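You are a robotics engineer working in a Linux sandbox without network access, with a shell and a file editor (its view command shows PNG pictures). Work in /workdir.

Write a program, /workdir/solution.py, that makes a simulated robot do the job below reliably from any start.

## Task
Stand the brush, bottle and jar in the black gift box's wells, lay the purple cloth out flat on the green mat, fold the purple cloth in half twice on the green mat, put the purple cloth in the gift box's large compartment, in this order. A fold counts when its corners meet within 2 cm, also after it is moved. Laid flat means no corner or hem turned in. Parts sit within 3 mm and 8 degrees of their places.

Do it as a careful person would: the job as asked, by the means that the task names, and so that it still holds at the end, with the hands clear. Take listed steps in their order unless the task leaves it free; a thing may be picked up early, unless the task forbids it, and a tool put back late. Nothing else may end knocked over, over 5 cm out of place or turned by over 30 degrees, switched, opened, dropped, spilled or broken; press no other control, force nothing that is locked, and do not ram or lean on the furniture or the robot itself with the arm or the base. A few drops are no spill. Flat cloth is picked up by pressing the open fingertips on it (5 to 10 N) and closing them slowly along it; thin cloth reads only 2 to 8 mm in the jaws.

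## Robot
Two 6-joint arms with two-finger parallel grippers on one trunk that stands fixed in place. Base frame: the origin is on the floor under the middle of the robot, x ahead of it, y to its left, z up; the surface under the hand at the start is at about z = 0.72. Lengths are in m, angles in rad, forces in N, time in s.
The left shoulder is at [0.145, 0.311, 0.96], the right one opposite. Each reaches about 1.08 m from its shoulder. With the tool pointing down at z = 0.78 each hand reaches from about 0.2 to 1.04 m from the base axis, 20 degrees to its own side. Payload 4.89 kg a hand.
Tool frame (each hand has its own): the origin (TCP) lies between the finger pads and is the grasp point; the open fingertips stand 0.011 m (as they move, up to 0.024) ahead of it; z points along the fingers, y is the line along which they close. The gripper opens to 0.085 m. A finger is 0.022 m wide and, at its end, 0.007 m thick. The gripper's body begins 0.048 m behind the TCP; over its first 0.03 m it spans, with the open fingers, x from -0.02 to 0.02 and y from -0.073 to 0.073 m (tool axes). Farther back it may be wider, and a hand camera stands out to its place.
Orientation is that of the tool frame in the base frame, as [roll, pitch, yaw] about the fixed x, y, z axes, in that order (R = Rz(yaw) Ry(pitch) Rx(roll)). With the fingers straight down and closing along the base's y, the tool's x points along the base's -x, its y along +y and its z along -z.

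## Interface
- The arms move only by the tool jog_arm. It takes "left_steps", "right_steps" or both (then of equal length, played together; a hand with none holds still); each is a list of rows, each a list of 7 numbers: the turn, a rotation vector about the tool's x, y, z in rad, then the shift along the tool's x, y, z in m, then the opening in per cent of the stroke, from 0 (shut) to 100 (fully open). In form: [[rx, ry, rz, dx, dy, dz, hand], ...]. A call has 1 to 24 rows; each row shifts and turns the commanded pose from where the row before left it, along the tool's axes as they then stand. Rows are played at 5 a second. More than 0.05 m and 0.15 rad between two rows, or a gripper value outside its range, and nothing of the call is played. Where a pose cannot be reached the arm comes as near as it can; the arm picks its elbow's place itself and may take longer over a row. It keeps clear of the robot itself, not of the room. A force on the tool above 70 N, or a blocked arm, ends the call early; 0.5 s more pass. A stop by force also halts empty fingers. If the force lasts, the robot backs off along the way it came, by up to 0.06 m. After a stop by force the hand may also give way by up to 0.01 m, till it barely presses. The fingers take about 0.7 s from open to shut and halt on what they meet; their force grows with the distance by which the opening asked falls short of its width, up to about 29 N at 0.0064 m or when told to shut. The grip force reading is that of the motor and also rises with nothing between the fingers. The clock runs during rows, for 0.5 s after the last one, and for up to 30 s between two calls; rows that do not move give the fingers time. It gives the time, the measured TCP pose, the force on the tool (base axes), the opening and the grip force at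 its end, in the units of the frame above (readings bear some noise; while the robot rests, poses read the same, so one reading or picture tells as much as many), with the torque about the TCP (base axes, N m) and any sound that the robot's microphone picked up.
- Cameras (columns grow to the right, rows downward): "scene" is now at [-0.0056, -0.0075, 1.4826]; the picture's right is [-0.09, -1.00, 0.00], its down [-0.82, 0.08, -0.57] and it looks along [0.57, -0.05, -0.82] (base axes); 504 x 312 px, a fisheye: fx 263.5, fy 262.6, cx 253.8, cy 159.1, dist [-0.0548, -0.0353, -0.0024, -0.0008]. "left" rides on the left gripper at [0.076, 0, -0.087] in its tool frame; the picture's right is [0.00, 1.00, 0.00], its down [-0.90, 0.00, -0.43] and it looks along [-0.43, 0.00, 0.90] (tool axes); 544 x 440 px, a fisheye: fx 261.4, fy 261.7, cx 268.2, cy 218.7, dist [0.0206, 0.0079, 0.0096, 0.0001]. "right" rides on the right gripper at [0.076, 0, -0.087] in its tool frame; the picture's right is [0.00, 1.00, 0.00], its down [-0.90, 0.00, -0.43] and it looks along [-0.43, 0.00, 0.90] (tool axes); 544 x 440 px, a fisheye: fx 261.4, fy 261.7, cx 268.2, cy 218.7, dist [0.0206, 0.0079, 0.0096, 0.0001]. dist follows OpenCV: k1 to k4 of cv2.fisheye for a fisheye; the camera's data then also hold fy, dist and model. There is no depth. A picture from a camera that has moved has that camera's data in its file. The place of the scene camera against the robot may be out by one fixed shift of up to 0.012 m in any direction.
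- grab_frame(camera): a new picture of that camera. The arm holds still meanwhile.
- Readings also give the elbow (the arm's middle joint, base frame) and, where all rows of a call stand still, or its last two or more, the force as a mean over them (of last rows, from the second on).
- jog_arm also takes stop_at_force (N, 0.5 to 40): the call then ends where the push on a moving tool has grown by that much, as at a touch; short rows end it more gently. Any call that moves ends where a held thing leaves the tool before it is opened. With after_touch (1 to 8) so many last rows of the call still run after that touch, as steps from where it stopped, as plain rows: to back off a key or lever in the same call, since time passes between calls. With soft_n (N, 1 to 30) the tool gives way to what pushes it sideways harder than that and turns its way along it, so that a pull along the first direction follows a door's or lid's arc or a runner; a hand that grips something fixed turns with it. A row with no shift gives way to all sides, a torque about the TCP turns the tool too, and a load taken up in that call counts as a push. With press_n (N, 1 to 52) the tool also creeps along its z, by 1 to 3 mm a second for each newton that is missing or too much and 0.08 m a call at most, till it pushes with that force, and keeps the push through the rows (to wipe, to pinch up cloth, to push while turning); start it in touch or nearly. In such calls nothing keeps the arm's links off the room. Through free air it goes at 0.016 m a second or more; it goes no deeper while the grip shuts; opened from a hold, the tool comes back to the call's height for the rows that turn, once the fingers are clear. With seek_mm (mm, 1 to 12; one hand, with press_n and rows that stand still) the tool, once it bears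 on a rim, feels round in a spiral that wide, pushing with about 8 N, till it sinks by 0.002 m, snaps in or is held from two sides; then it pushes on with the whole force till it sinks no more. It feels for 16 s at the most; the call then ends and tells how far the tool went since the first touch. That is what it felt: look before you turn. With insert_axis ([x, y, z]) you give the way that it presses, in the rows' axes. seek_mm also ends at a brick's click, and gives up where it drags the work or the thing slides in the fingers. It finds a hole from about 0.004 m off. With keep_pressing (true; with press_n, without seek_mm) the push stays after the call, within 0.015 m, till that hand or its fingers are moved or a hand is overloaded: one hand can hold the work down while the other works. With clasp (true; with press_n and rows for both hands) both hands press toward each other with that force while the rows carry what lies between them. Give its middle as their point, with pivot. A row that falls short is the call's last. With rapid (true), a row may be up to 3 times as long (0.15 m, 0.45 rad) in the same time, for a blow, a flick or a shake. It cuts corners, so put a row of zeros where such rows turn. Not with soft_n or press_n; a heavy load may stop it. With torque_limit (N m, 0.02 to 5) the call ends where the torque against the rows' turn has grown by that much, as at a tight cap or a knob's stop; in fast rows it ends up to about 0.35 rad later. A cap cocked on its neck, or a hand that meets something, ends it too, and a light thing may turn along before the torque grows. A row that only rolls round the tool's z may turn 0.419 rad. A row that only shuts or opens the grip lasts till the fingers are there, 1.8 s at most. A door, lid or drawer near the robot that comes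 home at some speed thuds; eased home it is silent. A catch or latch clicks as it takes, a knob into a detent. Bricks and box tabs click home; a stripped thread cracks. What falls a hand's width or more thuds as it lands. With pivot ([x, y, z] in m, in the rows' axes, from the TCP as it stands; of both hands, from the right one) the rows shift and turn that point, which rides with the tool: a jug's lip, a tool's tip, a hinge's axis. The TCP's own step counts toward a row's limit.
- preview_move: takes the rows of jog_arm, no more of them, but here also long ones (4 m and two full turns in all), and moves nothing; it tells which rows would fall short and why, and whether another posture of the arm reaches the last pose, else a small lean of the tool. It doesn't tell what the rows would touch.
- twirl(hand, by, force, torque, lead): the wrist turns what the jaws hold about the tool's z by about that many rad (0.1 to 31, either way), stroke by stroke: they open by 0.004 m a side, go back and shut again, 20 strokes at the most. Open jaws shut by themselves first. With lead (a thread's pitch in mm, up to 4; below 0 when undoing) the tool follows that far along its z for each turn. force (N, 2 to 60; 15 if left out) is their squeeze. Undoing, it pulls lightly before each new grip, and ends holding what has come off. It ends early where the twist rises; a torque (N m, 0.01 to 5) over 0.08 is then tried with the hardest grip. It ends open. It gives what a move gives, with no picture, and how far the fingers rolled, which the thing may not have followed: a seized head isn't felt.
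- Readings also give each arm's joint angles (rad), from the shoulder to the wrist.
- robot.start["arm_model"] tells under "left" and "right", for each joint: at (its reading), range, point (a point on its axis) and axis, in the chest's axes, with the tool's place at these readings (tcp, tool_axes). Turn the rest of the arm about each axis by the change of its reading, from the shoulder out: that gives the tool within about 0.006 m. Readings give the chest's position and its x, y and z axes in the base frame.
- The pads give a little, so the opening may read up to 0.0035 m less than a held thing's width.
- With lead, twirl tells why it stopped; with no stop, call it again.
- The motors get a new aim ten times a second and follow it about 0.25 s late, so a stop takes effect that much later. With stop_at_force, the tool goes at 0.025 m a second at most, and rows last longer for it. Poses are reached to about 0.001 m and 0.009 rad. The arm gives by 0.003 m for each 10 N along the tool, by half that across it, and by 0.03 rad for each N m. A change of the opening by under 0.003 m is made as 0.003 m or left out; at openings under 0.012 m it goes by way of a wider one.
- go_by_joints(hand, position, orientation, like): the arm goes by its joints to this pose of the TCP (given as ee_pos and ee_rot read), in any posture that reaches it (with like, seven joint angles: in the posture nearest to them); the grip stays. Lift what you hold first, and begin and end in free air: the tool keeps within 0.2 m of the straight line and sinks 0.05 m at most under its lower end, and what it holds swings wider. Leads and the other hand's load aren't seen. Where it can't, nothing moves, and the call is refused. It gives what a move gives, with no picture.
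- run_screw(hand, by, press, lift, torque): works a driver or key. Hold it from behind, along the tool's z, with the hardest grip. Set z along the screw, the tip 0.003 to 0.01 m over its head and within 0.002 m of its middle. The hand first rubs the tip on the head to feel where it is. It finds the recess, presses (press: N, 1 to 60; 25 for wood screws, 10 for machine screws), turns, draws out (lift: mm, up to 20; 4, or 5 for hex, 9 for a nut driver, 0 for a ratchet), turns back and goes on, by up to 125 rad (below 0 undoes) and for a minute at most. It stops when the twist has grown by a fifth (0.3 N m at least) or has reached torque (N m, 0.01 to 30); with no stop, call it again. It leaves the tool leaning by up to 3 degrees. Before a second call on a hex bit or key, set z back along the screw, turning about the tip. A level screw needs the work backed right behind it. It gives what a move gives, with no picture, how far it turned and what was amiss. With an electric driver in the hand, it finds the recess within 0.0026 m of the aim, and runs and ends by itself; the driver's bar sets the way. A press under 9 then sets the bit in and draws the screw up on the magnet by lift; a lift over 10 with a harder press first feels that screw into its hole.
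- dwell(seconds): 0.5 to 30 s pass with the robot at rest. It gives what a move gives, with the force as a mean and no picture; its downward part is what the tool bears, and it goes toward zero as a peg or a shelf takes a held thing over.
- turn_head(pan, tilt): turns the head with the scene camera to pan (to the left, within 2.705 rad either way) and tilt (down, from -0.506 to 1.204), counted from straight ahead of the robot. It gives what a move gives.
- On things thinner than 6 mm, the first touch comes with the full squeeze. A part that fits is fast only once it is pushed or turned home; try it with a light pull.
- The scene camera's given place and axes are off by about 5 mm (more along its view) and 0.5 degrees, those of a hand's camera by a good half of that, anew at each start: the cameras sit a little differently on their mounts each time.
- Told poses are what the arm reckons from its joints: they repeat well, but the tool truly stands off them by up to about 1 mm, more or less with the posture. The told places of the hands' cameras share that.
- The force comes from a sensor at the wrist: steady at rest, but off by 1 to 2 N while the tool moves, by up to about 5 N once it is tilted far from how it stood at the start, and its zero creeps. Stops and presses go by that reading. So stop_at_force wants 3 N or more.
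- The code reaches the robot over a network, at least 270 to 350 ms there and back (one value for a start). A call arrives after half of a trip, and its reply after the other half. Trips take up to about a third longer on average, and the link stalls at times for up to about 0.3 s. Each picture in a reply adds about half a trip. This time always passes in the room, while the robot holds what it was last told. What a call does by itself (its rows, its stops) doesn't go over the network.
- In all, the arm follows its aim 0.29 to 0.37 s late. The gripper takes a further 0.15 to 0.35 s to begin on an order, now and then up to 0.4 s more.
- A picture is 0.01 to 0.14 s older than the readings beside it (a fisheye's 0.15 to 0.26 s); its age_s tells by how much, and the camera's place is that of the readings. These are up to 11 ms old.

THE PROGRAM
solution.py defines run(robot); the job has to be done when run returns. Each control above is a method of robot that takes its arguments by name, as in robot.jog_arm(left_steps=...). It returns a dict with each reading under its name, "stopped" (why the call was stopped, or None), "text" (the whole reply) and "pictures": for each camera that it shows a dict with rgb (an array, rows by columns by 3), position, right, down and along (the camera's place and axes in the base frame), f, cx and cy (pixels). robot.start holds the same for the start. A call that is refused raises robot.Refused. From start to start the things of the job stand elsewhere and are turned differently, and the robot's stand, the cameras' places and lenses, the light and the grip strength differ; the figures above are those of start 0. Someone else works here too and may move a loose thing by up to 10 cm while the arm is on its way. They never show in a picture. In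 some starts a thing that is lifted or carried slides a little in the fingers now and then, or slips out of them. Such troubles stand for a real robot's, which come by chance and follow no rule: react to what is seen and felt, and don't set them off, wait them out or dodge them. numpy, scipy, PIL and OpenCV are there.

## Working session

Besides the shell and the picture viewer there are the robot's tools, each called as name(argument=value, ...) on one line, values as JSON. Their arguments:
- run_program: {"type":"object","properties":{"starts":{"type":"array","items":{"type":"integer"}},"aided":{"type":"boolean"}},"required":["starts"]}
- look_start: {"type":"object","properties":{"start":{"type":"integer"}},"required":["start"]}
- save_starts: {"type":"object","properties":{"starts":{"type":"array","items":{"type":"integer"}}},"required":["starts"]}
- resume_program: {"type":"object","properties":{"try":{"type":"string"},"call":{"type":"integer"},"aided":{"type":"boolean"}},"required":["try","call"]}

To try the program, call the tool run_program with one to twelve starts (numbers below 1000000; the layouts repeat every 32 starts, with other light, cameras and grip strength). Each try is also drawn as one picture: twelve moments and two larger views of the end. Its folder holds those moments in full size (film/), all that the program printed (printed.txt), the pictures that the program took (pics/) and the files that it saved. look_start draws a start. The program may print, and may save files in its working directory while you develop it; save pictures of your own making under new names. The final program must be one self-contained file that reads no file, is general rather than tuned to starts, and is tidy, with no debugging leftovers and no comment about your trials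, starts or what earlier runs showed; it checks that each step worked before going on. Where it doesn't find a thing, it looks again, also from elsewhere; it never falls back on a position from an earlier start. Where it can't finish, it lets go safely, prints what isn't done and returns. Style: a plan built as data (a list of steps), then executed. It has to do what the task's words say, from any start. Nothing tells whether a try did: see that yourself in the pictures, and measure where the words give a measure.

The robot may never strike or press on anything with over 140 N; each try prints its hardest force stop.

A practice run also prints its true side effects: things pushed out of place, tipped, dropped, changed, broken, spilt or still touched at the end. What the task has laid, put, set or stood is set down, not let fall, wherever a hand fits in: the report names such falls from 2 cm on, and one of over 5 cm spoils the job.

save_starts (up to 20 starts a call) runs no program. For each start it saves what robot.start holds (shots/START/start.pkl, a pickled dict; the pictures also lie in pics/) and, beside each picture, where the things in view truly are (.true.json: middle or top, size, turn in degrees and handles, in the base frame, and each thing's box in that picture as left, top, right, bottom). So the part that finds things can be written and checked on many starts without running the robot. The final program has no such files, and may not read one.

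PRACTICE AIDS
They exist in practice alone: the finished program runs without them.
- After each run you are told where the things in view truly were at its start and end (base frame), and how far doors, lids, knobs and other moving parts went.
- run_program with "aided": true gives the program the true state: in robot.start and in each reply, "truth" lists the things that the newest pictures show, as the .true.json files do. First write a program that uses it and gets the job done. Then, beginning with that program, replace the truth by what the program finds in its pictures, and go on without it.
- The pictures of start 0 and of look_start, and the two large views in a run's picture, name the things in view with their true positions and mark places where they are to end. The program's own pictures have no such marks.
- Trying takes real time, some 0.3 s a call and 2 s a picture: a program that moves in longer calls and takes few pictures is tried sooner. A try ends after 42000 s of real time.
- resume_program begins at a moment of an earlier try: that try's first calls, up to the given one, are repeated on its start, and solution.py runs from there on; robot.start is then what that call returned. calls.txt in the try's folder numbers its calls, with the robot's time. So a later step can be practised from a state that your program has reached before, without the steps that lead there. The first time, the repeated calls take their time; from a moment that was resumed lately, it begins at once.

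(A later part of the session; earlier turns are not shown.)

```bash
cd /workdir; cat dev/fold.py; cat dev/plan.py; cat dev/e18.py
```

```text
# ---------------------------------------------------------------- folding and stowing the cloth

class Spoilt(Trouble):
    """The cloth is out of shape, and has to be laid out afresh."""


# A hand has the packet's spine, `hang` from its hems and `aside` of its middle; it is turned so, and tipped by `tip` besides.
Hold = namedtuple("Hold", "hand hang aside turn tip")

# The fingers lead the packet one way to `finish`, on a floor so far above the table; they are turned so, and end tipped by `tip`.
Laying = namedtuple("Laying", "cost lead finish floor turn tip")


class Folder:
    """Folds the flat cloth twice and puts it in the box.

    Lifted by a ridge on the line of the fold, the cloth hangs doubled, and is laid down so. The fingers are
    tipped back as they lay it, for the cloth keeps a sharp bend.
    """

    def __init__(self, hands):
        self.hands, self.room, self.arms = hands, hands.room, hands.arms
        self.folds = []          # the sides of the cloth on which its folds lie
        self.hang = 0.132        # how far the cloth reaches from the fingers that hold its fold
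        self.tip = 0.0           # how far the fingers were tipped as they laid the last fold
        self.outline = None

    def second_fold_cost(self, middle, line):
        """How awkward it is to pinch the cloth, folded once, at both ends of a line; allowing for it to lie a little further off."""
        pinches = [Pinch(middle + 0.012 * unit(middle) + side * 0.05 * line, leftward(line), 0.05) for side in (1, -1)]
        left, right = sorted(pinches, key=lambda pinch: -pinch.place @ leftward(unit(middle)))
        return np.clip(self.hands.best_poses(dict(left=left, right=right))[0] - 0.65, 0, 9)

    def stowing_cost(self, middle, spine, tip):
        """How awkward it is to take the cloth, folded twice, by its spine."""
        ways = self.hands.pinch_poses(self.room.box_hand, Pinch(middle + 0.07 * spine, -spine, 0.04, tip=tip), 0.0, np.zeros(2))
        return min((cost for cost, _ in ways), default=3.0)

    def warping(self, places, height, turns, lead, tip):
        """How ill the arms can hold a ridge over these places, turned and tipped so."""
        turns = {hand: tipped(turn, lead, tip) for hand, turn in turns.items()}
        leg = {hand: self.hands.leaning(hand, xy, height, turns[hand], line=lead) for hand, xy in places.items()}
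        leans = [q[4:] - turns[hand][1:] for hand, q in leg.items()]
        return sum(4 * abs(lean @ leftward(lead)) + 1.5 * max(lean @ lead, 0) for lean in leans) + self.hands.awkward(leg, leftward(lead))

    def best_laying(self, places, turns, width, run, most, sequel):
        """Where the hands are to end as they lay the held cloth down, the way to lead it, their tip, and its middle's place.

        `sequel` tells how well that suits the step that follows.
        """
        room, options, best = self.room, [], (np.inf,)
        between, obstacles = np.mean(list(places.values()), 0), room.obstacles()
        for side, *offset in itertools.product((1, -1), np.linspace(-0.132, 0.132, 12), np.linspace(-0.14, 0.14, 11)):
            lead, spot = side * leftward(unit(places["left"] - between)), room.spot(*offset)
            inside = room.within_mat(spot + [a * SIDE / 4 * lead + b * width / 2 * leftward(lead) for a in (1, -1) for b in (1, -1)])
            free = free_from(obstacles, spot - lead * run / 2, lead, (SIDE / 4 + 0.02 + run / 2, width / 2))
            cost = 25 * max(0.03 - inside, 0) + 200 * max(0.012 - inside, 0) + 40 * max(0.03 - free, 0) + 0.5 * length(spot - room.HANDY * room.out)
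            options += [(cost + 1.5 * (most - tip), lead, tip, spot) for tip in {most, most / 2, 0.0}]
        for cost, lead, tip, spot in sorted(options, key=lambda each: each[0]):
            ends = {hand: xy + spot + lead * (self.hang - SIDE / 4) - between for hand, xy in places.items()}
            for weight, back, height, share in ((0.8, 0.0, 0.003, 1), (0.7, self.hang + run + 0.02, self.hang + 0.03, 0), (0.4, -0.05, 0.03, 1)):
                if cost < best[0] - 0.05:
                    cost += weight * self.warping({hand: xy - back * lead for hand, xy in ends.items()}, height, turns, lead, share * tip)
            cost += sequel(spot, lead, tip) if cost < best[0] - 0.05 else 0.0
            if cost < best[0] - 0.05:
                best = (cost, ends, lead, tip, spot)
        DBG.log("     laying", round(best[0], 2), "lead", best[2], "tip", best[3], "at", best[4])  # dbg
        return best[1:]

    def hem_reaches(self, hand):
        """How far the cloth is seen to reach to either side of the ridge that the hands hold."""
        view, here = self.arms.look(hand), self.hands.fingertips(hand)[:2]
        inward, steps = unit(self.hands.fingertips(OTHER[hand])[:2] - here), np.arange(0.09, 0.175, 0.001)
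        lines = here + np.arange(0, 0.045, 0.005)[:, None, None] * inward
        reaches = []
        for side in (1, -1):
            points = at_height(lines + side * steps[:, None] * leftward(inward), TABLE + 0.004)
            shown = view.shows(points)[:, 25:60].all(1)
            if shown.any():
                reaches.append(steps[0] + 0.001 * np.median((view.sample(purpleness(view), points) > 0).sum(1)[shown]))
        return reaches

    def fold_pinches(self, first, second, insets, opening):
        """Pinches near both ends of a line across the cloth."""
        line = unit(second - first)
        return self.hands.easiest([Pinch(place, leftward(line), opening) for place in (first + insets[0] * line, second - insets[1] * line)])

    def take_fold(self, outline, pinches, how):
        """Pinch up a ridge on the line of the fold, and see that as much cloth lies to either side of it."""
        hands = self.hands
        DBG.log("     take fold", pinches["left"].opening, tuple(how), round(hands.best_poses(pinches)[0], 2))  # dbg
        hands.pinch(pinches, outline, how=how)
        reaches = np.array([reach for hand in HANDS for reach in self.hem_reaches(hand)] or [self.hang])
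        DBG.rel("pinched", self.arms, HANDS, pinches["left"].inward, True); DBG.log("     reaches", (reaches * 1000).round())  # dbg
        if np.ptp(reaches) > 0.03 or not 0.105 < reaches.mean() < 0.148:
            hands.unpinch({hand: pinch.inward for hand, pinch in pinches.items()}, 0.06, 0.0)
            raise Spoilt("the fingers did not catch the line of the fold")
        self.hang = reaches.mean() - 0.002

    def lay_doubled(self, width, run, low, most, sequel):
        """Lift the cloth by the ridge that the hands hold, and lay it on the mat with that fold ahead.

        Its hems are first drawn along for `run`, which takes the slack out of the lower layer.
        """
        arms, hands, hang = self.arms, self.hands, self.hang
        places, turns = {hand: hands.fingertips(hand)[:2] for hand in HANDS}, {hand: arms.pose(hand)[3:] for hand in HANDS}
        ends, lead, tip, hands.seen_at = self.best_laying(places, turns, width, run, most, sequel)
        low = max(0.002, low - 0.007 * np.sin(tip))
        path = [(hang + run + 0.02, hang + 0.03), (hang + run, hang), (hang + 0.55 * run, hang - 0.009, 0.2 * tip),
                (hang + 0.05 * run, hang - 0.02, 0.5 * tip), (0.65 * hang, 0.55 * hang, 0.9 * tip), (0.043, 0.03, tip),
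                (0.022, low + 0.002, tip), (0.0, low, tip)]
        lifted, legs = hands.legs(places, turns, lead, [(0.0, hang + 0.03)], line=lead), hands.legs(ends, turns, lead, path, line=lead)
        hands.carry(lifted + legs[:1], step=0.025, rest=3)
        DBG.rel("hanging", arms, HANDS, lead, True)  # dbg
        hands.carry(legs[1:], step=0.025)
        DBG.rel("carried", arms, HANDS, lead, True); DBG.log("       lean", [(arms.pose(hand)[4:] @ np.c_[lead, leftward(lead)]).round(2) for hand in HANDS], [hands.fingertips(hand).round(4) for hand in HANDS])  # dbg
        self.folds, self.tip = self.folds + [lead], tip

    def look_folded(self, z=TABLE):
        """The folded cloth's outline, and its size across its last fold and along it."""
        count = len(self.folds)
        self.outline = self.hands.find(0.32 - 0.06 * count, turns=(-1.2, 1.2), z=z + 0.0025 * count)
        DBG.state("folded%d" % count, self.room, self.outline, 0.23 - 0.05 * count); DBG.folded(count, self.folds[-1])  # dbg
        return [length(np.subtract(*self.outline.halving(way))) for way in (self.folds[-1], leftward(self.folds[-1]))]

    def look_at_packet(self, z=TABLE):
        """See that the layers of the cloth, folded twice, lie on each other."""
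        sizes = self.look_folded(z)
        neat = 0.134 < min(sizes) and max(sizes) < 0.16 and self.outline.gaps.max() < 0.012
        DBG.log("     neat", neat); neat = neat or V["lenient"]  # dbg
        if not neat:
            raise Spoilt("the corners of the purple cloth do not meet")

    def fold_once(self, attempt):
        """Fold the cloth so that its less even corners come to lie underneath, where the next fold hems them in."""
        room, hands = self.room, self.hands
        self.folds, outline = [], hands.find()
        DBG.state("flat", room, outline, 0.18)  # dbg
        if outline.flaw() > (0.013 if attempt else 0.024) or room.within_mat(outline.points) < 0:
            raise Spoilt("the purple cloth no longer lies flat on the mat")
        uneven = outline.gaps + 0.8 * hands.corner_heights(outline)

        def sequel(middle, lead, tip):
            return self.second_fold_cost(middle, lead) + 60 * (uneven[outline.outward @ lead < 0].max() - uneven.min())
        options = [self.fold_pinches(*outline.halving(way), (0.02, 0.02), 0.046) for way in (room.out, room.left)]
        self.take_fold(outline, options[hands.best_poses(options[0])[1] is None], Nip(7, 0.026, 0.0045 / (1 + attempt)))
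        self.lay_doubled(SIDE, 0.09, 0.004, 0.68, sequel)
        hands.let_go(HANDS, 0.014, 0.04 * self.folds[0], 0.003)
        across, along = self.look_folded()
        if not (0.135 < across < 0.162 and 0.275 < along < 0.31):
            raise Spoilt("the first fold is askew")

    def fold_again(self, attempt):
        hands = self.hands
        if len(self.folds) != 1:
            raise Spoilt("the second fold was broken off")
        if attempt:
            self.look_folded()
        (hems, spine), ends = self.outline.halving(self.folds[0]), sorted(self.outline.corners, key=lambda corner: corner @ self.folds[0])[2:]
        along = unit(ends[1] - ends[0])
        pinches = self.fold_pinches(hems + along * ((spine - hems) @ along), spine, (0.026, 0.02), V["fold2"][0])
        self.take_fold(self.outline, pinches, Nip(*V["fold2"][1:]))
        self.lay_doubled(SIDE / 2, 0.125, 0.006, 0.6, self.stowing_cost)
        hands.let_go(HANDS, 0.02, 0.004 * self.folds[1])
        self.look_at_packet()
        DBG.closeup("fold2", hands, self.outline.middle - 0.05 * sum(self.folds), 0.07)  # dbg

    def take_spine(self, hand, attempt):
        """Take the packet by its spine, the outer finger sliding under it; after a failure, further in."""
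        arms, hands = self.arms, self.hands
        if attempt:
            self.look_at_packet()
        hems, edge = self.outline.halving(self.folds[1])
        spine = self.folds[1] = unit(edge - hems)
        inset, opening, tip, how = [(0.003, 0.04, self.tip, Nip(0, 0.0, 0.002)), (0.012, 0.05, self.tip, Nip(0, 0.0, 0.002)),
                                    (0.025, 0.04, 0.11, Nip(5))][min(attempt, 2)]
        place = hems + (np.clip(length(edge - hems), 0.144, 0.155) - inset) * spine
        hands.pinch({hand: Pinch(place, -spine, opening, opening / 2, 0.0, tip)}, self.outline, how=how)
        DBG.rel("pinched3", arms, [hand], spine, True)  # dbg
        if arms.opening(hand) < 0.0027 and not attempt:
            hands.carry([{hand: shifted(arms.pose(hand), z=-0.012)}])
            hands.let_go([hand], 0.02)
            raise Trouble("the fingers caught only the outer layer of the purple cloth")
        offset, held = hands.fingertips(hand)[:2] - hems, tipped(arms.pose(hand)[3:], spine, -tip)
        return Hold(hand, offset @ spine, offset @ leftward(spine), held, tip)

    def laying(self, hold, middle, floor, lead, margin, most):
        """The least awkward way to lay the packet with its hems `margin` behind `middle`, and how awkward that is."""
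        arms, hands, hand, obstacles, options = self.arms, self.hands, hold.hand, self.room.obstacles(), []
        turn = bearing(lead) - bearing(self.folds[1])
        finish = middle + (hold.hang - margin) * lead + hold.aside * leftward(lead)
        held = np.append(arms.unwound(hand, pose(finish, TABLE, hold.turn[0] + turn))[3], turned(UP * turn)[:2, :2] @ hold.turn[1:])
        first = hands.reaching(hand, finish - 0.18 * lead, 0.16, held, line=lead)
        for tip in np.linspace(0, most, 4):
            last = hands.leaning(hand, finish, floor + 0.005, tipped(held, lead, tip), line=lead)
            free = min(arms.clear_of(hand, shifted(last, z=z), opening, obstacles) for opening, z in ((0.0, 0.0), (0.02, 0.002)))
            askew = [abs((q[4:] - held[1:]) @ leftward(lead)) for q in (first, last)]
            cost = length(first[4:]) + 2 * askew[0] + 3 * askew[1] + max(last[4:] @ lead, -most) + 0.01 * tip + 10 * margin \
                + 0.2 * abs(held[0] - hold.turn[0]) + 2 * max(arms.twist(hand, last) - 2.5, 0) + 200 * max(0.004 - free, 0)
            options.append(Laying(cost, lead, finish, floor, held, tip))
        return min(options, key=lambda laying: laying.cost)

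    def lay_packet(self, hold, laying, path):
        """Let the packet hang, and lay it down along a path of (way still to go, height, share of the tip)."""
        arms, hands, hand, hang, lead = self.arms, self.hands, hold.hand, hold.hang, laying.lead
        DBG.log("     stowing", hand, np.round([laying.cost, laying.tip, hang], 3), lead)  # dbg
        lifted = hands.legs({hand: hands.fingertips(hand)[:2]}, {hand: hold.turn}, self.folds[1],
                            [(0.3 * hang, 0.7 * hang, 0.3 * hold.tip), (0.5 * hang, hang + 0.02), (0.5 * hang, path[0][1])])
        low = 0.007 * (1 - np.sin(laying.tip))
        path = [(back, laying.floor + height, share * laying.tip) for back, height, share in path + [(0.018, low + 0.005, 1.0), (0.0, low, 1.0)]]
        legs = hands.legs({hand: laying.finish}, {hand: laying.turn}, lead, path, line=lead)
        self.folds = [turned(UP * (bearing(lead) - bearing(self.folds[1])))[:2, :2] @ fold for fold in self.folds]
        try:
            hands.carry(lifted + legs[:1], step=0.025, rest=2)
            DBG.rel("hanging3", arms, [hand], lead, True)  # dbg
            hands.draw_out(legs[1:])
        except Trouble as trouble:
            raise Spoilt(trouble) from None
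        DBG.rel("carried3", arms, [hand], lead, True)  # dbg
        hands.seen_at, self.tip = laying.finish - 0.06 * lead, laying.tip
        hands.let_go([hand], max(arms.opening(hand) + 0.011, 0.014), 0.002 * lead, 0.002)
        self.look_at_packet(TABLE + laying.floor)

    def even_up(self, attempt):
        """Let the packet hang by its spine, which draws its layers level, and lay it on the mat again."""
        if not V["settle"]: return  # dbg
        hold = self.take_spine(self.room.handiest(self.outline.middle), attempt)
        laying, hang = self.laying(hold, self.outline.middle, 0.0, self.folds[1], SIDE / 4, 0.6), hold.hang
        self.lay_packet(hold, laying, [(hang + 0.145, hang + 0.04, 0.0), (hang + 0.145, hang + 0.025, 0.0), (hang + 0.125, hang, 0.0), (hang + 0.07, hang - 0.009, 0.2),
                                       (hang + 0.006, hang - 0.02, 0.5), (0.65 * hang, 0.55 * hang, 0.9), (0.043, 0.03, 1.0)])
        DBG.closeup("settled", self.hands, self.outline.middle - 0.05 * sum(self.folds), 0.07)  # dbg

    def stow(self, attempt):
        room = self.room
        hand = min(HANDS, key=lambda hand: max(self.arms.stretch(hand, pose(xy, TABLE + 0.05)) for xy in (room.box.place, self.outline.middle)))
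        room.find_box(hand)
        hold, home = self.take_spine(hand, attempt), room.box(COMPARTMENT)
        leads = [heading(bearing(room.box.axes[:, 0]) + quarter * np.pi / 2) for quarter in (-1, 0, 1)]
        laying = min((self.laying(hold, home[:2], home[2] - TABLE, lead, margin, 0.45) for lead in leads for margin in (0.069, 0.078)),
                     key=lambda laying: laying.cost)
        hang = hold.hang
        self.lay_packet(hold, laying, [(hang + 0.056, hang + 0.11, 0.0), (hang + 0.056, hang + 0.025, 0.0), (hang + 0.011, hang, 0.3),
                                       (hang - 0.024, 0.75 * hang, 0.7), (0.048, 0.032, 1.0)])
        DBG.log("off lead/left", ((self.outline.middle - home[:2]) @ np.c_[laying.lead, leftward(laying.lead)] * 1000).round()); DBG.closeup("stowed", self.hands, self.outline.middle - 0.04 * sum(self.folds), 0.125)  # dbg
        if np.abs((room.box.inverse()(at_height(self.outline.points, home[2])) - COMPARTMENT)[:, :2]).max() > 0.1:
            raise Spoilt("the purple cloth does not lie wholly in the compartment")

# ---------------------------------------------------------------- the plan

# `action` is told how often it has just failed. `put_down` frees the hands after a failure.
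Step = namedtuple("Step", "aim action tries put_down")

LAY_OUT = "lay the purple cloth out flat on the green mat"


def make_plan(room):
    fitter, hands = Fitter(room), Pincher(room)
    spreader, folder = Spreader(hands), Folder(hands)
    DBG.folder = folder  # dbg
    return [
        Step("find the green mat and the gift box", room.survey, 4, fitter.put_down),
        Step("calibrate the hands' cameras", room.calibrate, 4, fitter.put_down),
        *(Step(f"stand the {part.name} in its well", functools.partial(fitter.stand, part), 10, fitter.put_down) for part in PARTS),
        Step(LAY_OUT, spreader.lay_flat, 2, spreader.put_down),
        Step("fold the purple cloth in half", folder.fold_once, 4, spreader.put_down),
        Step("fold the purple cloth in half again", folder.fold_again, 4, spreader.put_down),
        Step("even up the layers of the purple cloth", folder.even_up, 4, spreader.put_down),
        Step("put the purple cloth in the large compartment", folder.stow, 4, spreader.put_down),
        Step("see that the parts still stand in their wells", fitter.review, 4, fitter.put_down),
    ]


def carry_out(plan, room):
    """Take the steps in order, going back to laying the cloth out when it is spoilt; returns the aims that were not reached."""
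    aims, index, attempt, setbacks = [step.aim for step in plan], 0, 0, 0
    while index < len(plan):
        step = plan[index]
        try:
            DBG.log("STEP", step.aim, attempt, "real", round(time.time() - DBG.t0))  # dbg
            if step.aim == LAY_OUT: V["cap"] = min(V["cap"], DBG.now() + V["budget"])  # dbg
            step.action(attempt)
            index, attempt = index + 1, 0
        except Trouble as trouble:
            print(f"{step.aim}: {trouble}")
            DBG.log("TROUBLE", trouble)  # dbg
            with contextlib.suppress(Trouble):
                step.put_down()
            if isinstance(trouble, Stuck):
                room.park()
            attempt += 1
            if isinstance(trouble, Spoilt) and setbacks < 6:
                index, attempt, setbacks = aims.index(LAY_OUT), 0, setbacks + 1
            elif attempt == step.tries and step.aim.startswith("stand"): index, attempt = index + 1, 0  # dbg
            elif isinstance(trouble, Spoilt) or attempt == step.tries:
                break
    return aims[index:]


def run(robot):
    room = Workplace(robot)
    DBG.arms = room.arms; DBG.note(robot.start)  # dbg
    undone = carry_out(make_plan(room), room)
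    room.park()
    print("Not done: " + "; ".join(undone) if undone else "Done.")

ORDER = [65, 66, 67, 68, 71, 74, 77, 80, 82, 86, 89, 95]
K = ORDER.index(START) if START in ORDER else 0


def variant(k):
    nip = [(0.045, 12, 0.021, 0.0084), (0.045, 10, 0.021, 0.0072), (0.045, 12, 0.026, 0.0084)][k % 3]
    return {"budget": 560, "cap": 1e9, "lenient": True, "settle": k % 4 != 3, "fold2": nip}


V = variant(K)


def run(robot):
    DBG.log(V)
    try:
        room = Workplace(robot)
        DBG.arms = room.arms; DBG.note(robot.start)
        DBG.log("undone", carry_out(make_plan(room), room))
        room.park()
    except (Trouble, SystemExit) as t:
        DBG.log('END', t)
    except Exception:
        DBG.log(traceback.format_exc()); print('crash')
    DBG.log('real', time.time() - DBG.t0)
```

```bash
cd /workdir; cat dev/core.py dev/arms.py
```

```text
import contextlib
import copy
import functools
import itertools
from collections import namedtuple

import cv2
import numpy as np
from scipy import ndimage, optimize
from scipy.spatial.transform import Rotation

HANDS = ("left", "right")
OTHER = {"left": "right", "right": "left"}
TABLE = 0.72
UP = np.array([0.0, 0.0, 1.0])


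class Trouble(Exception):
    """A step did not work out and has to be taken up again."""


# ---------------------------------------------------------------- geometry

def unit(v):
    v = np.asarray(v, float)
    return v / (np.linalg.norm(v) + 1e-12)


def length(v):
    return float(np.linalg.norm(v))


def wrap(angle, period=2 * np.pi):
    return (angle + period / 2) % period - period / 2


def heading(angle):
    return np.array([np.cos(angle), np.sin(angle)])


def bearing(v):
    return float(np.arctan2(v[1], v[0]))


def leftward(v):
    return np.array([-v[1], v[0]])


def turned(vector):
    return Rotation.from_rotvec(vector).as_matrix()


def at_height(xy, z):
    xy = np.asarray(xy, float)
    return np.concatenate([xy, np.full(xy.shape[:-1] + (1,), z)], -1)


class Frame:
    """A place with three axes."""

    def __init__(self, place, axes):
        self.place, self.axes = np.asarray(place, float), np.asarray(axes, float)

    def __call__(self, points):
        return np.asarray(points, float) @ self.axes.T + self.place

    def __mul__(self, other):
        return Frame(self(other.place), self.axes @ other.axes)

    def inverse(self):
        return Frame(-self.place @ self.axes, self.axes.T)

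    def nudged(self, change):
        """Shifted by the first three numbers and turned by the last three, in the base's axes."""
        return Frame(self.place + change[:3], turned(change[3:]) @ self.axes)

    def tilt(self):
        return float(np.arccos(np.clip(self.axes[2, 2], -1, 1)))


def pose(xy, z, yaw=0.0, lean=(0.0, 0.0)):
    """A hand's pose: its place, the way its camera faces, and the way its fingers lean off plumb."""
    return np.array([xy[0], xy[1], z, yaw, lean[0], lean[1]], float)


def shifted(q, xy=(0.0, 0.0), z=0.0, yaw=0.0):
    return q + pose(xy, z, yaw)


def frame_of(q):
    return Frame(q[:3], turned([q[5], -q[4], 0.0]) @ turned(UP * q[3]) @ np.diag([-1.0, 1.0, -1.0]))


def pose_of(frame):
    along = frame.axes[:, 2]
    lean = unit(along[:2]) * np.arccos(np.clip(-along[2], -1, 1))
    plumb = turned([-lean[1], lean[0], 0.0]) @ frame.axes
    return pose(frame.place, frame.place[2], bearing(-plumb[:2, 0]), lean)


def refine(misfit, start, steps, rounds, scale=np.inf):
    """Gauss-Newton on misfit(x), which counts less and less beyond `scale`."""
    x = np.array(start, float)
    for _ in range(rounds):
        now = misfit(x)
        slopes = np.stack([misfit(x + step) - now for step in np.diag(steps)], 1)
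        weights = 1 / np.sqrt(1 + (now / scale) ** 2)
        change = np.linalg.lstsq(slopes * weights[:, None], -now * weights, rcond=1e-4)[0]
        x += change / max(1.0, np.abs(change).max() / 12) * steps
        if np.abs(change).max() < 0.1:
            break
    return x


# ---------------------------------------------------------------- cameras

class View:
    """One fisheye picture with its camera's place."""

    WIDEST = 1.35            # the angle off its axis up to which the lens is described
    tinge = (0.0, 0.0)  # dbg

    def __init__(self, picture, opening, tinge):
        self.rgb = np.ascontiguousarray(picture["rgb"])
        self.place = np.array(picture["position"], float)
        self.axes = np.array([picture["right"], picture["down"], picture["along"]], float).T
        self.focal = np.array([picture["f"], picture.get("fy", picture["f"])], float)
        self.middle = np.array([picture["cx"], picture["cy"]], float)
        self.dist = np.array(picture.get("dist", np.zeros(4)), float)
        self.opening, self.tinge = opening, tinge

    def remounted(self, error):
        """The same view from a camera that sits off by `error` (shift and turn in its own axes)."""
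        view = copy.copy(self)
        view.place, view.axes = self.place + self.axes @ error[:3], self.axes @ turned(error[3:])
        return view

    def _bend(self, t):
        k, s = self.dist, t * t
        return t * (1 + s * (k[0] + s * (k[1] + s * (k[2] + s * k[3]))))

    def project(self, points):
        q = (np.asarray(points, float) - self.place) @ self.axes
        r = np.hypot(q[..., 0], q[..., 1]) + 1e-12
        t = np.minimum(np.arctan2(r, q[..., 2]), self.WIDEST)
        return q[..., :2] * (self._bend(t) / r)[..., None] * self.focal + self.middle

    def cast(self, points, z):
        """Where the points appear on the level z."""
        rays = np.asarray(points, float) - self.place
        return (self.place + rays * ((z - self.place[2]) / np.minimum(rays[..., 2:], -1e-3)))[..., :2]

    def sample(self, image, points):
        px = self.project(points).astype(np.float32)
        return cv2.remap(image, px[..., 0], px[..., 1], cv2.INTER_LINEAR)

    def tints(self):
        """The logarithms of red over green, of blue over green, and of the brightness."""
        red, green, blue = np.log(cv2.GaussianBlur(self.rgb.astype(np.float32), (0, 0), 0.7) + 6).transpose(2, 0, 1)
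        return red - green - self.tinge[0], blue - green - self.tinge[1], (red + green + blue) / 3

    def shows(self, points):
        """Which of the points lie in the picture, and not behind the camera's own gripper."""
        rows, columns = self.rgb.shape[:2]
        px = self.project(points)
        across, down = np.moveaxis((px - self.middle) / self.focal, -1, 0)
        seen = (px > 1).all(-1) & (px < (columns - 2, rows - 2)).all(-1) & (np.hypot(across, down) < 1.03)
        if self.opening is not None:
            across, gap = np.abs(across), self.opening / 0.27
            seen &= (down < 0.05 + 0.7 * self.opening) | (across < gap - 0.02) & (down < 0.52) \
                | (across > gap + 0.14 + 1.2 * np.maximum(down - 0.1, 0)) & (down < 0.3)
        return seen


class Chart:
    """A square grid on a level; its columns run along x, its rows along y."""

    def __init__(self, centre, half, cell, z=TABLE):
        self.cell, self.z = cell, z
        self.size = int(round(2 * half / cell))
        self.origin = np.asarray(centre[:2], float) - half
        self.points = at_height(self.place(np.stack(np.meshgrid(*[np.arange(self.size)] * 2), -1)), z)

    def place(self, cells):
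        return self.origin + np.asarray(cells, float) * self.cell

    def cells(self, xy):
        return (np.asarray(xy, float) - self.origin) / self.cell

    def patches(self, mask):
        """The outlines of the mask's patches with their areas, largest first."""
        outlines = cv2.findContours(mask.astype(np.uint8), cv2.RETR_EXTERNAL, cv2.CHAIN_APPROX_NONE)[0]
        found = [(self.place(outline[:, 0]), cv2.contourArea(outline) * self.cell ** 2) for outline in outlines]
        return sorted(found, key=lambda patch: -patch[1])


def rectangle_round(points):
    """The corners of the least rectangle round the points, anticlockwise."""
    corners = cv2.boxPoints(cv2.minAreaRect((points * 1000).astype(np.float32))).astype(float) / 1000
    return corners if leftward(corners[1] - corners[0]) @ (corners[2] - corners[1]) > 0 else corners[::-1]


# ---------------------------------------------------------------- the arms

STROKE = 0.085


def fingertip(opening):
    """How far the fingertips stand ahead of the TCP."""
    return 0.024 - 0.013 * (max(opening - 0.01, 0) / 0.075) ** 2


def gripper_blocks(opening):
    """The gripper with its camera as blocks (low and high corner) in the tool's frame, for y >= 0."""
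    tip, gap = fingertip(opening), opening / 2
    return np.array([[(-0.011, gap, tip - 0.038), (0.011, gap + 0.0075, tip)],
                     [(-0.014, gap, tip - 0.045), (0.014, gap + 0.016, tip - 0.026)],
                     [(-0.02, gap, -0.048), (0.02, gap + 0.031, tip - 0.045)],
                     [(-0.02, 0, -0.078), (0.02, max(gap + 0.031, 0.06), -0.048)],
                     [(-0.042, 0, -0.3), (0.042, 0.046, -0.078)],
                     [(0.04, 0, -0.13), (0.1, 0.025, -0.078)]])


def clearance(q, opening, points):
    """How far a gripper at q keeps from the points, and (but for its fingertips) from the table."""
    blocks, tool = gripper_blocks(opening), frame_of(q)
    middles, halves = blocks.mean(1), (blocks[:, 1] - blocks[:, 0]) / 2
    upward = tool.axes[2] * (1, np.sign(-tool.axes[2, 1]), 1)
    above = (q[2] + middles @ upward - halves @ np.abs(upward))[1:].min() - TABLE
    local = tool.inverse()(points)
    local[:, 1] = np.abs(local[:, 1])
    outside = np.abs(local[:, None] - middles) - halves
    apart = np.linalg.norm(np.maximum(outside, 0), axis=2) + np.minimum(outside.max(2), 0)
    return min(above - 0.01, apart.min(initial=1.0))


class Slip(Trouble):
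    """What a hand held has left it."""


class Stuck(Trouble):
    """An arm cannot go where it was to."""


class Arms:
    """Both arms, moved through poses in the base frame."""

    UPPER_ARM, FOREARM = 0.425, 0.3922
    REACH = 0.800            # shoulder to first wrist joint, a little short of a straight elbow
    FOLDED = 0.195           # the same with the elbow bent as far as it goes
    WRIST_SIDE, WRIST_OUT, WRIST_BACK = 0.1333, 0.0997, 0.242
    ROLL = 2.9

    def __init__(self, robot):
        self.robot = robot
        self.readings = dict(robot.start)
        self.grip = {hand: STROKE for hand in HANDS}
        self.mount = {camera: np.zeros(6) for camera in HANDS + ("scene",)}
        self.tinge = dict.fromkeys(self.mount, (0.0, 0.0))
        chest = np.array(robot.start["chest position"])
        self.shoulder = {hand: chest + robot.start["arm_model"][hand]["point"][0] for hand in HANDS}

    def call(self, control, **arguments):
        try:
            reply = getattr(self.robot, control)(**arguments)
        except self.robot.Refused as refusal:
            raise Trouble(f"{control} was refused: {refusal}") from None
        self.readings.update(reply)
        DBG.note(reply)  # dbg
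        return reply

    def look(self, camera):
        picture = self.call("grab_frame", camera=camera)["pictures"][camera]
        view = View(picture, self.opening(camera) if camera in HANDS else None, self.tinge[camera]).remounted(self.mount[camera])
        DBG.saw(self, camera, view)  # dbg
        return view

    def place(self, hand):
        return np.array(self.readings[hand + "_ee_pos"], float)

    def frame(self, hand):
        return Frame(self.place(hand), Rotation.from_euler("xyz", self.readings[hand + "_ee_rot"]).as_matrix())

    def opening(self, hand):
        return self.readings[hand + "_opening"]

    def squeeze(self, hand):
        return self.readings[hand + "_grasp_force"]

    def pose(self, hand):
        q = pose_of(self.frame(hand))
        roll = self.readings[hand + "_joint angles"][6] * (1 if hand == "left" else -1)
        about = self.posture(hand, q)[0] + roll
        q[3] = about + wrap(q[3] - about)
        return q

    def posture(self, hand, q):
        """The way the arm points with the hand at q, and how far out and up its forearm ends."""
        along = frame_of(q).axes[:, 2]
        wrist = q[:3] - self.WRIST_BACK * along - self.shoulder[hand]
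        side = self.WRIST_SIDE * (1 if hand == "left" else -1)
        azimuth = bearing(wrist) + np.arcsin(np.clip(side / length(wrist[:2]), -1, 1))
        joint = wrist - self.WRIST_OUT * unit(np.cross(along, at_height(leftward(heading(azimuth)), 0)))
        return azimuth, np.array([joint[:2] @ heading(azimuth), joint[2]])

    def stretch(self, hand, q):
        """By how much q is too far for the arm."""
        return length(self.posture(hand, q)[1]) - self.REACH

    def cramp(self, hand, q):
        """By how much q is too near for the arm."""
        return self.FOLDED - length(self.posture(hand, q)[1])

    def links(self, hand, q):
        """Points along the arm, from the shoulder to the wrist, with the hand at q."""
        azimuth, end = self.posture(hand, q)
        span = length(end)
        rise = np.arccos(np.clip((self.UPPER_ARM ** 2 + span ** 2 - self.FOREARM ** 2) / (2 * self.UPPER_ARM * span), -1, 1))
        in_plane = np.linspace(self.UPPER_ARM * heading(bearing(end) + rise), end, 6)
        points = self.shoulder[hand] + in_plane @ np.array([at_height(heading(azimuth), 0), UP])
        aside = at_height(leftward(heading(azimuth)), 0) * self.WRIST_SIDE * (-1 if hand == "left" else 1)
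        upper_arm = np.linspace(self.shoulder[hand], points[0], 4) + aside
        return np.vstack([upper_arm, points, points[-1] + aside / 2, points[-1] + aside, frame_of(q)(-UP * self.WRIST_BACK)])

    def clear_of(self, hand, q, opening, points):
        """How far the gripper and the arm keep from the points, with the hand at q."""
        free = clearance(q, opening, points)
        if length(q[4:]) > 0.4:
            free = min(free, np.linalg.norm(self.links(hand, q)[7:, None] - points, axis=2).min() - 0.075)
        return free

    def apart(self, poses):
        """How much room is left between the two arms with the hands at these poses."""
        gripper = np.array([(0, 0, 0), (0, 0.04, -0.06), (0, -0.04, -0.06), (0.08, 0, -0.1), (0, 0, -0.16)])
        radii = np.append(np.full(13, 0.065), [0.03, 0.04, 0.04, 0.04, 0.055])
        first, second = (np.vstack([self.links(hand, q), frame_of(q)(gripper)]) for hand, q in poses.items())
        return (np.linalg.norm(first[:, None] - second, axis=2) - radii[:, None] - radii).min()

    def azimuth(self, hand, xy):
        return self.posture(hand, pose(xy, TABLE))[0]

    def unwound(self, hand, q, period=2 * np.pi):
        """Of the poses that do the same as q, the one that turns the wrist least."""
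        ahead = self.posture(hand, q)[0]
        return shifted(q, yaw=ahead + wrap(q[3] - ahead, period) - q[3])

    def twist(self, hand, q):
        return abs(q[3] - self.posture(hand, q)[0])

    def leaned(self, hand, q, way=None, most=1.2):
        """q, leaning further (outward, or along `way`) just enough to be reached; None if that fails."""
        way = unit(q[:2] - self.shoulder[hand][:2]) if way is None else way

        def excess(lean):
            return self.stretch(hand, q + pose((0, 0), 0, 0, way * lean))
        if excess(0.0) <= 0:
            return q
        if excess(most) > 0:
            return None
        return q + pose((0, 0), 0, 0, way * optimize.brentq(excess, 0.0, most, xtol=1e-3))

    def drawn_in(self, hand, q):
        """q, drawn toward the shoulder as far as the arm needs to reach it."""
        inward = unit(self.shoulder[hand][:2] - q[:2])
        return next((near for near in (shifted(q, inward * by) for by in np.arange(0, 0.3, 0.01)) if self.stretch(hand, near) <= 0), q)

    def within_reach(self, hand, q):
        """The nearest pose to q that the arm reaches: leaning outward, and drawn in if that is too little."""
        inward = unit(self.shoulder[hand][:2] - q[:2])
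        q = q + pose((0, 0), 0, 0, inward * np.clip(self.cramp(hand, q) / self.WRIST_BACK, 0, 0.5))
        most = max(np.interp(q[2] - TABLE, (0.1, 0.18), (0.9, 1.2)) - length(q[4:]), 0.01)
        for step in range(150):
            reached = self.leaned(hand, shifted(q, inward * 0.004 * step), most=most)
            if reached is not None:
                ahead = self.posture(hand, reached)[0]
                return shifted(reached, yaw=np.clip(q[3], ahead - self.ROLL, ahead + self.ROLL) - q[3])
        return q

    def play(self, paths, **options):
        """Play one (pose, opening) a row for each hand named; returns why it stopped, or None."""
        rows = {hand: [] for hand in paths}
        for hand, path in paths.items():
            before = self.frame(hand)
            for q, opening in path:
                step = before.inverse() * frame_of(q)
                rows[hand].append([*Rotation.from_matrix(step.axes).as_rotvec(), *step.place, 100 * opening / STROKE])
                before = frame_of(q)
        count = len(next(iter(rows.values())))
        for first in range(0, count, 24):
            reply = self.call("jog_arm", **{hand + "_steps": rows[hand][first:first + 24] for hand in rows}, **options)
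            for hand in rows:
                self.grip[hand] = paths[hand][min(first + 24, count) - 1][1]
            if reply.get("stopped"):
                "as much as was asked" in reply["stopped"] or DBG.log("stopped", reply["stopped"][:130])  # dbg
                return reply["stopped"]
        return None

    def paths(self, routes, step=0.045):
        """Each hand's poses, row by row and in step with the other, from where it is through its route."""
        def steps(first, last):
            jumps = last - first
            count = max(np.linalg.norm(jumps[:, :3], axis=1).max() / step, np.linalg.norm(jumps[:, 3:], axis=1).max() / 0.13)
            return np.linspace(first, last, max(int(np.ceil(count - 0.01)), 1) + 1)[1:]

        rows = [np.array([self.pose(hand) for hand in routes])]
        for leg in range(max(len(route) for route in routes.values())):
            for row in steps(rows[-1], np.array([route[min(leg, len(route) - 1)] for route in routes.values()])):
                rows += list(steps(rows[-1], np.array([self.within_reach(hand, q) for hand, q in zip(routes, row)])))
        return dict(zip(routes, map(list, np.swapaxes(rows, 0, 1))))

    def least_gap(self, routes):
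        """How near these routes bring the arms to each other, where that is nearer than they are."""
        still, paths = {hand: self.pose(hand) for hand in HANDS}, self.paths(routes)
        gaps = np.array([self.apart({**still, **dict(zip(paths, row))}) for row in zip(*paths.values())])
        return gaps[gaps < gaps[0] - 0.01].min(initial=np.inf)

    def move(self, routes, grips=None, step=0.045, rest=0, **options):
        """Take each hand named through its list of poses; returns why it stopped, or None."""
        grips, paths = {**self.grip, **(grips or {})}, self.paths(routes, step)
        if self.least_gap(routes) < -0.025:
            raise Stuck("the arms would get in each other's way")
        paths = {hand: path[1:] + [path[-1]] * rest for hand, path in paths.items()}
        stopped = self.play({hand: [(q, grips[hand]) for q in path] for hand, path in paths.items()}, **options)
        if stopped and "left the tool" in stopped:
            raise Slip("it slipped from the fingers")
        shortfall = max(length(self.place(hand) - paths[hand][-1][:3]) for hand in paths)
        if shortfall > 0.006 and not stopped: DBG.log("SHORT", {h: (np.round(self.pose(h), 3), np.round(paths[h][-1], 3)) for h in paths}, self.readings["text"][:200])  # dbg
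        if shortfall > 0.02 and "stop_at_force" not in options:
            raise Stuck("an arm was held up on its way")
        return stopped

    def go(self, hand, *route, grip=None, **options):
        return self.move({hand: route}, None if grip is None else {hand: grip}, **options)

    def set_grips(self, grips, rows=2):
        return self.play({hand: [(self.pose(hand), grip)] * rows for hand, grip in grips.items()})

    def raised(self, hand, z):
        """The hand's pose, lifted to z if it is lower."""
        return shifted(self.pose(hand), z=max(0.0, z - self.place(hand)[2]))
```

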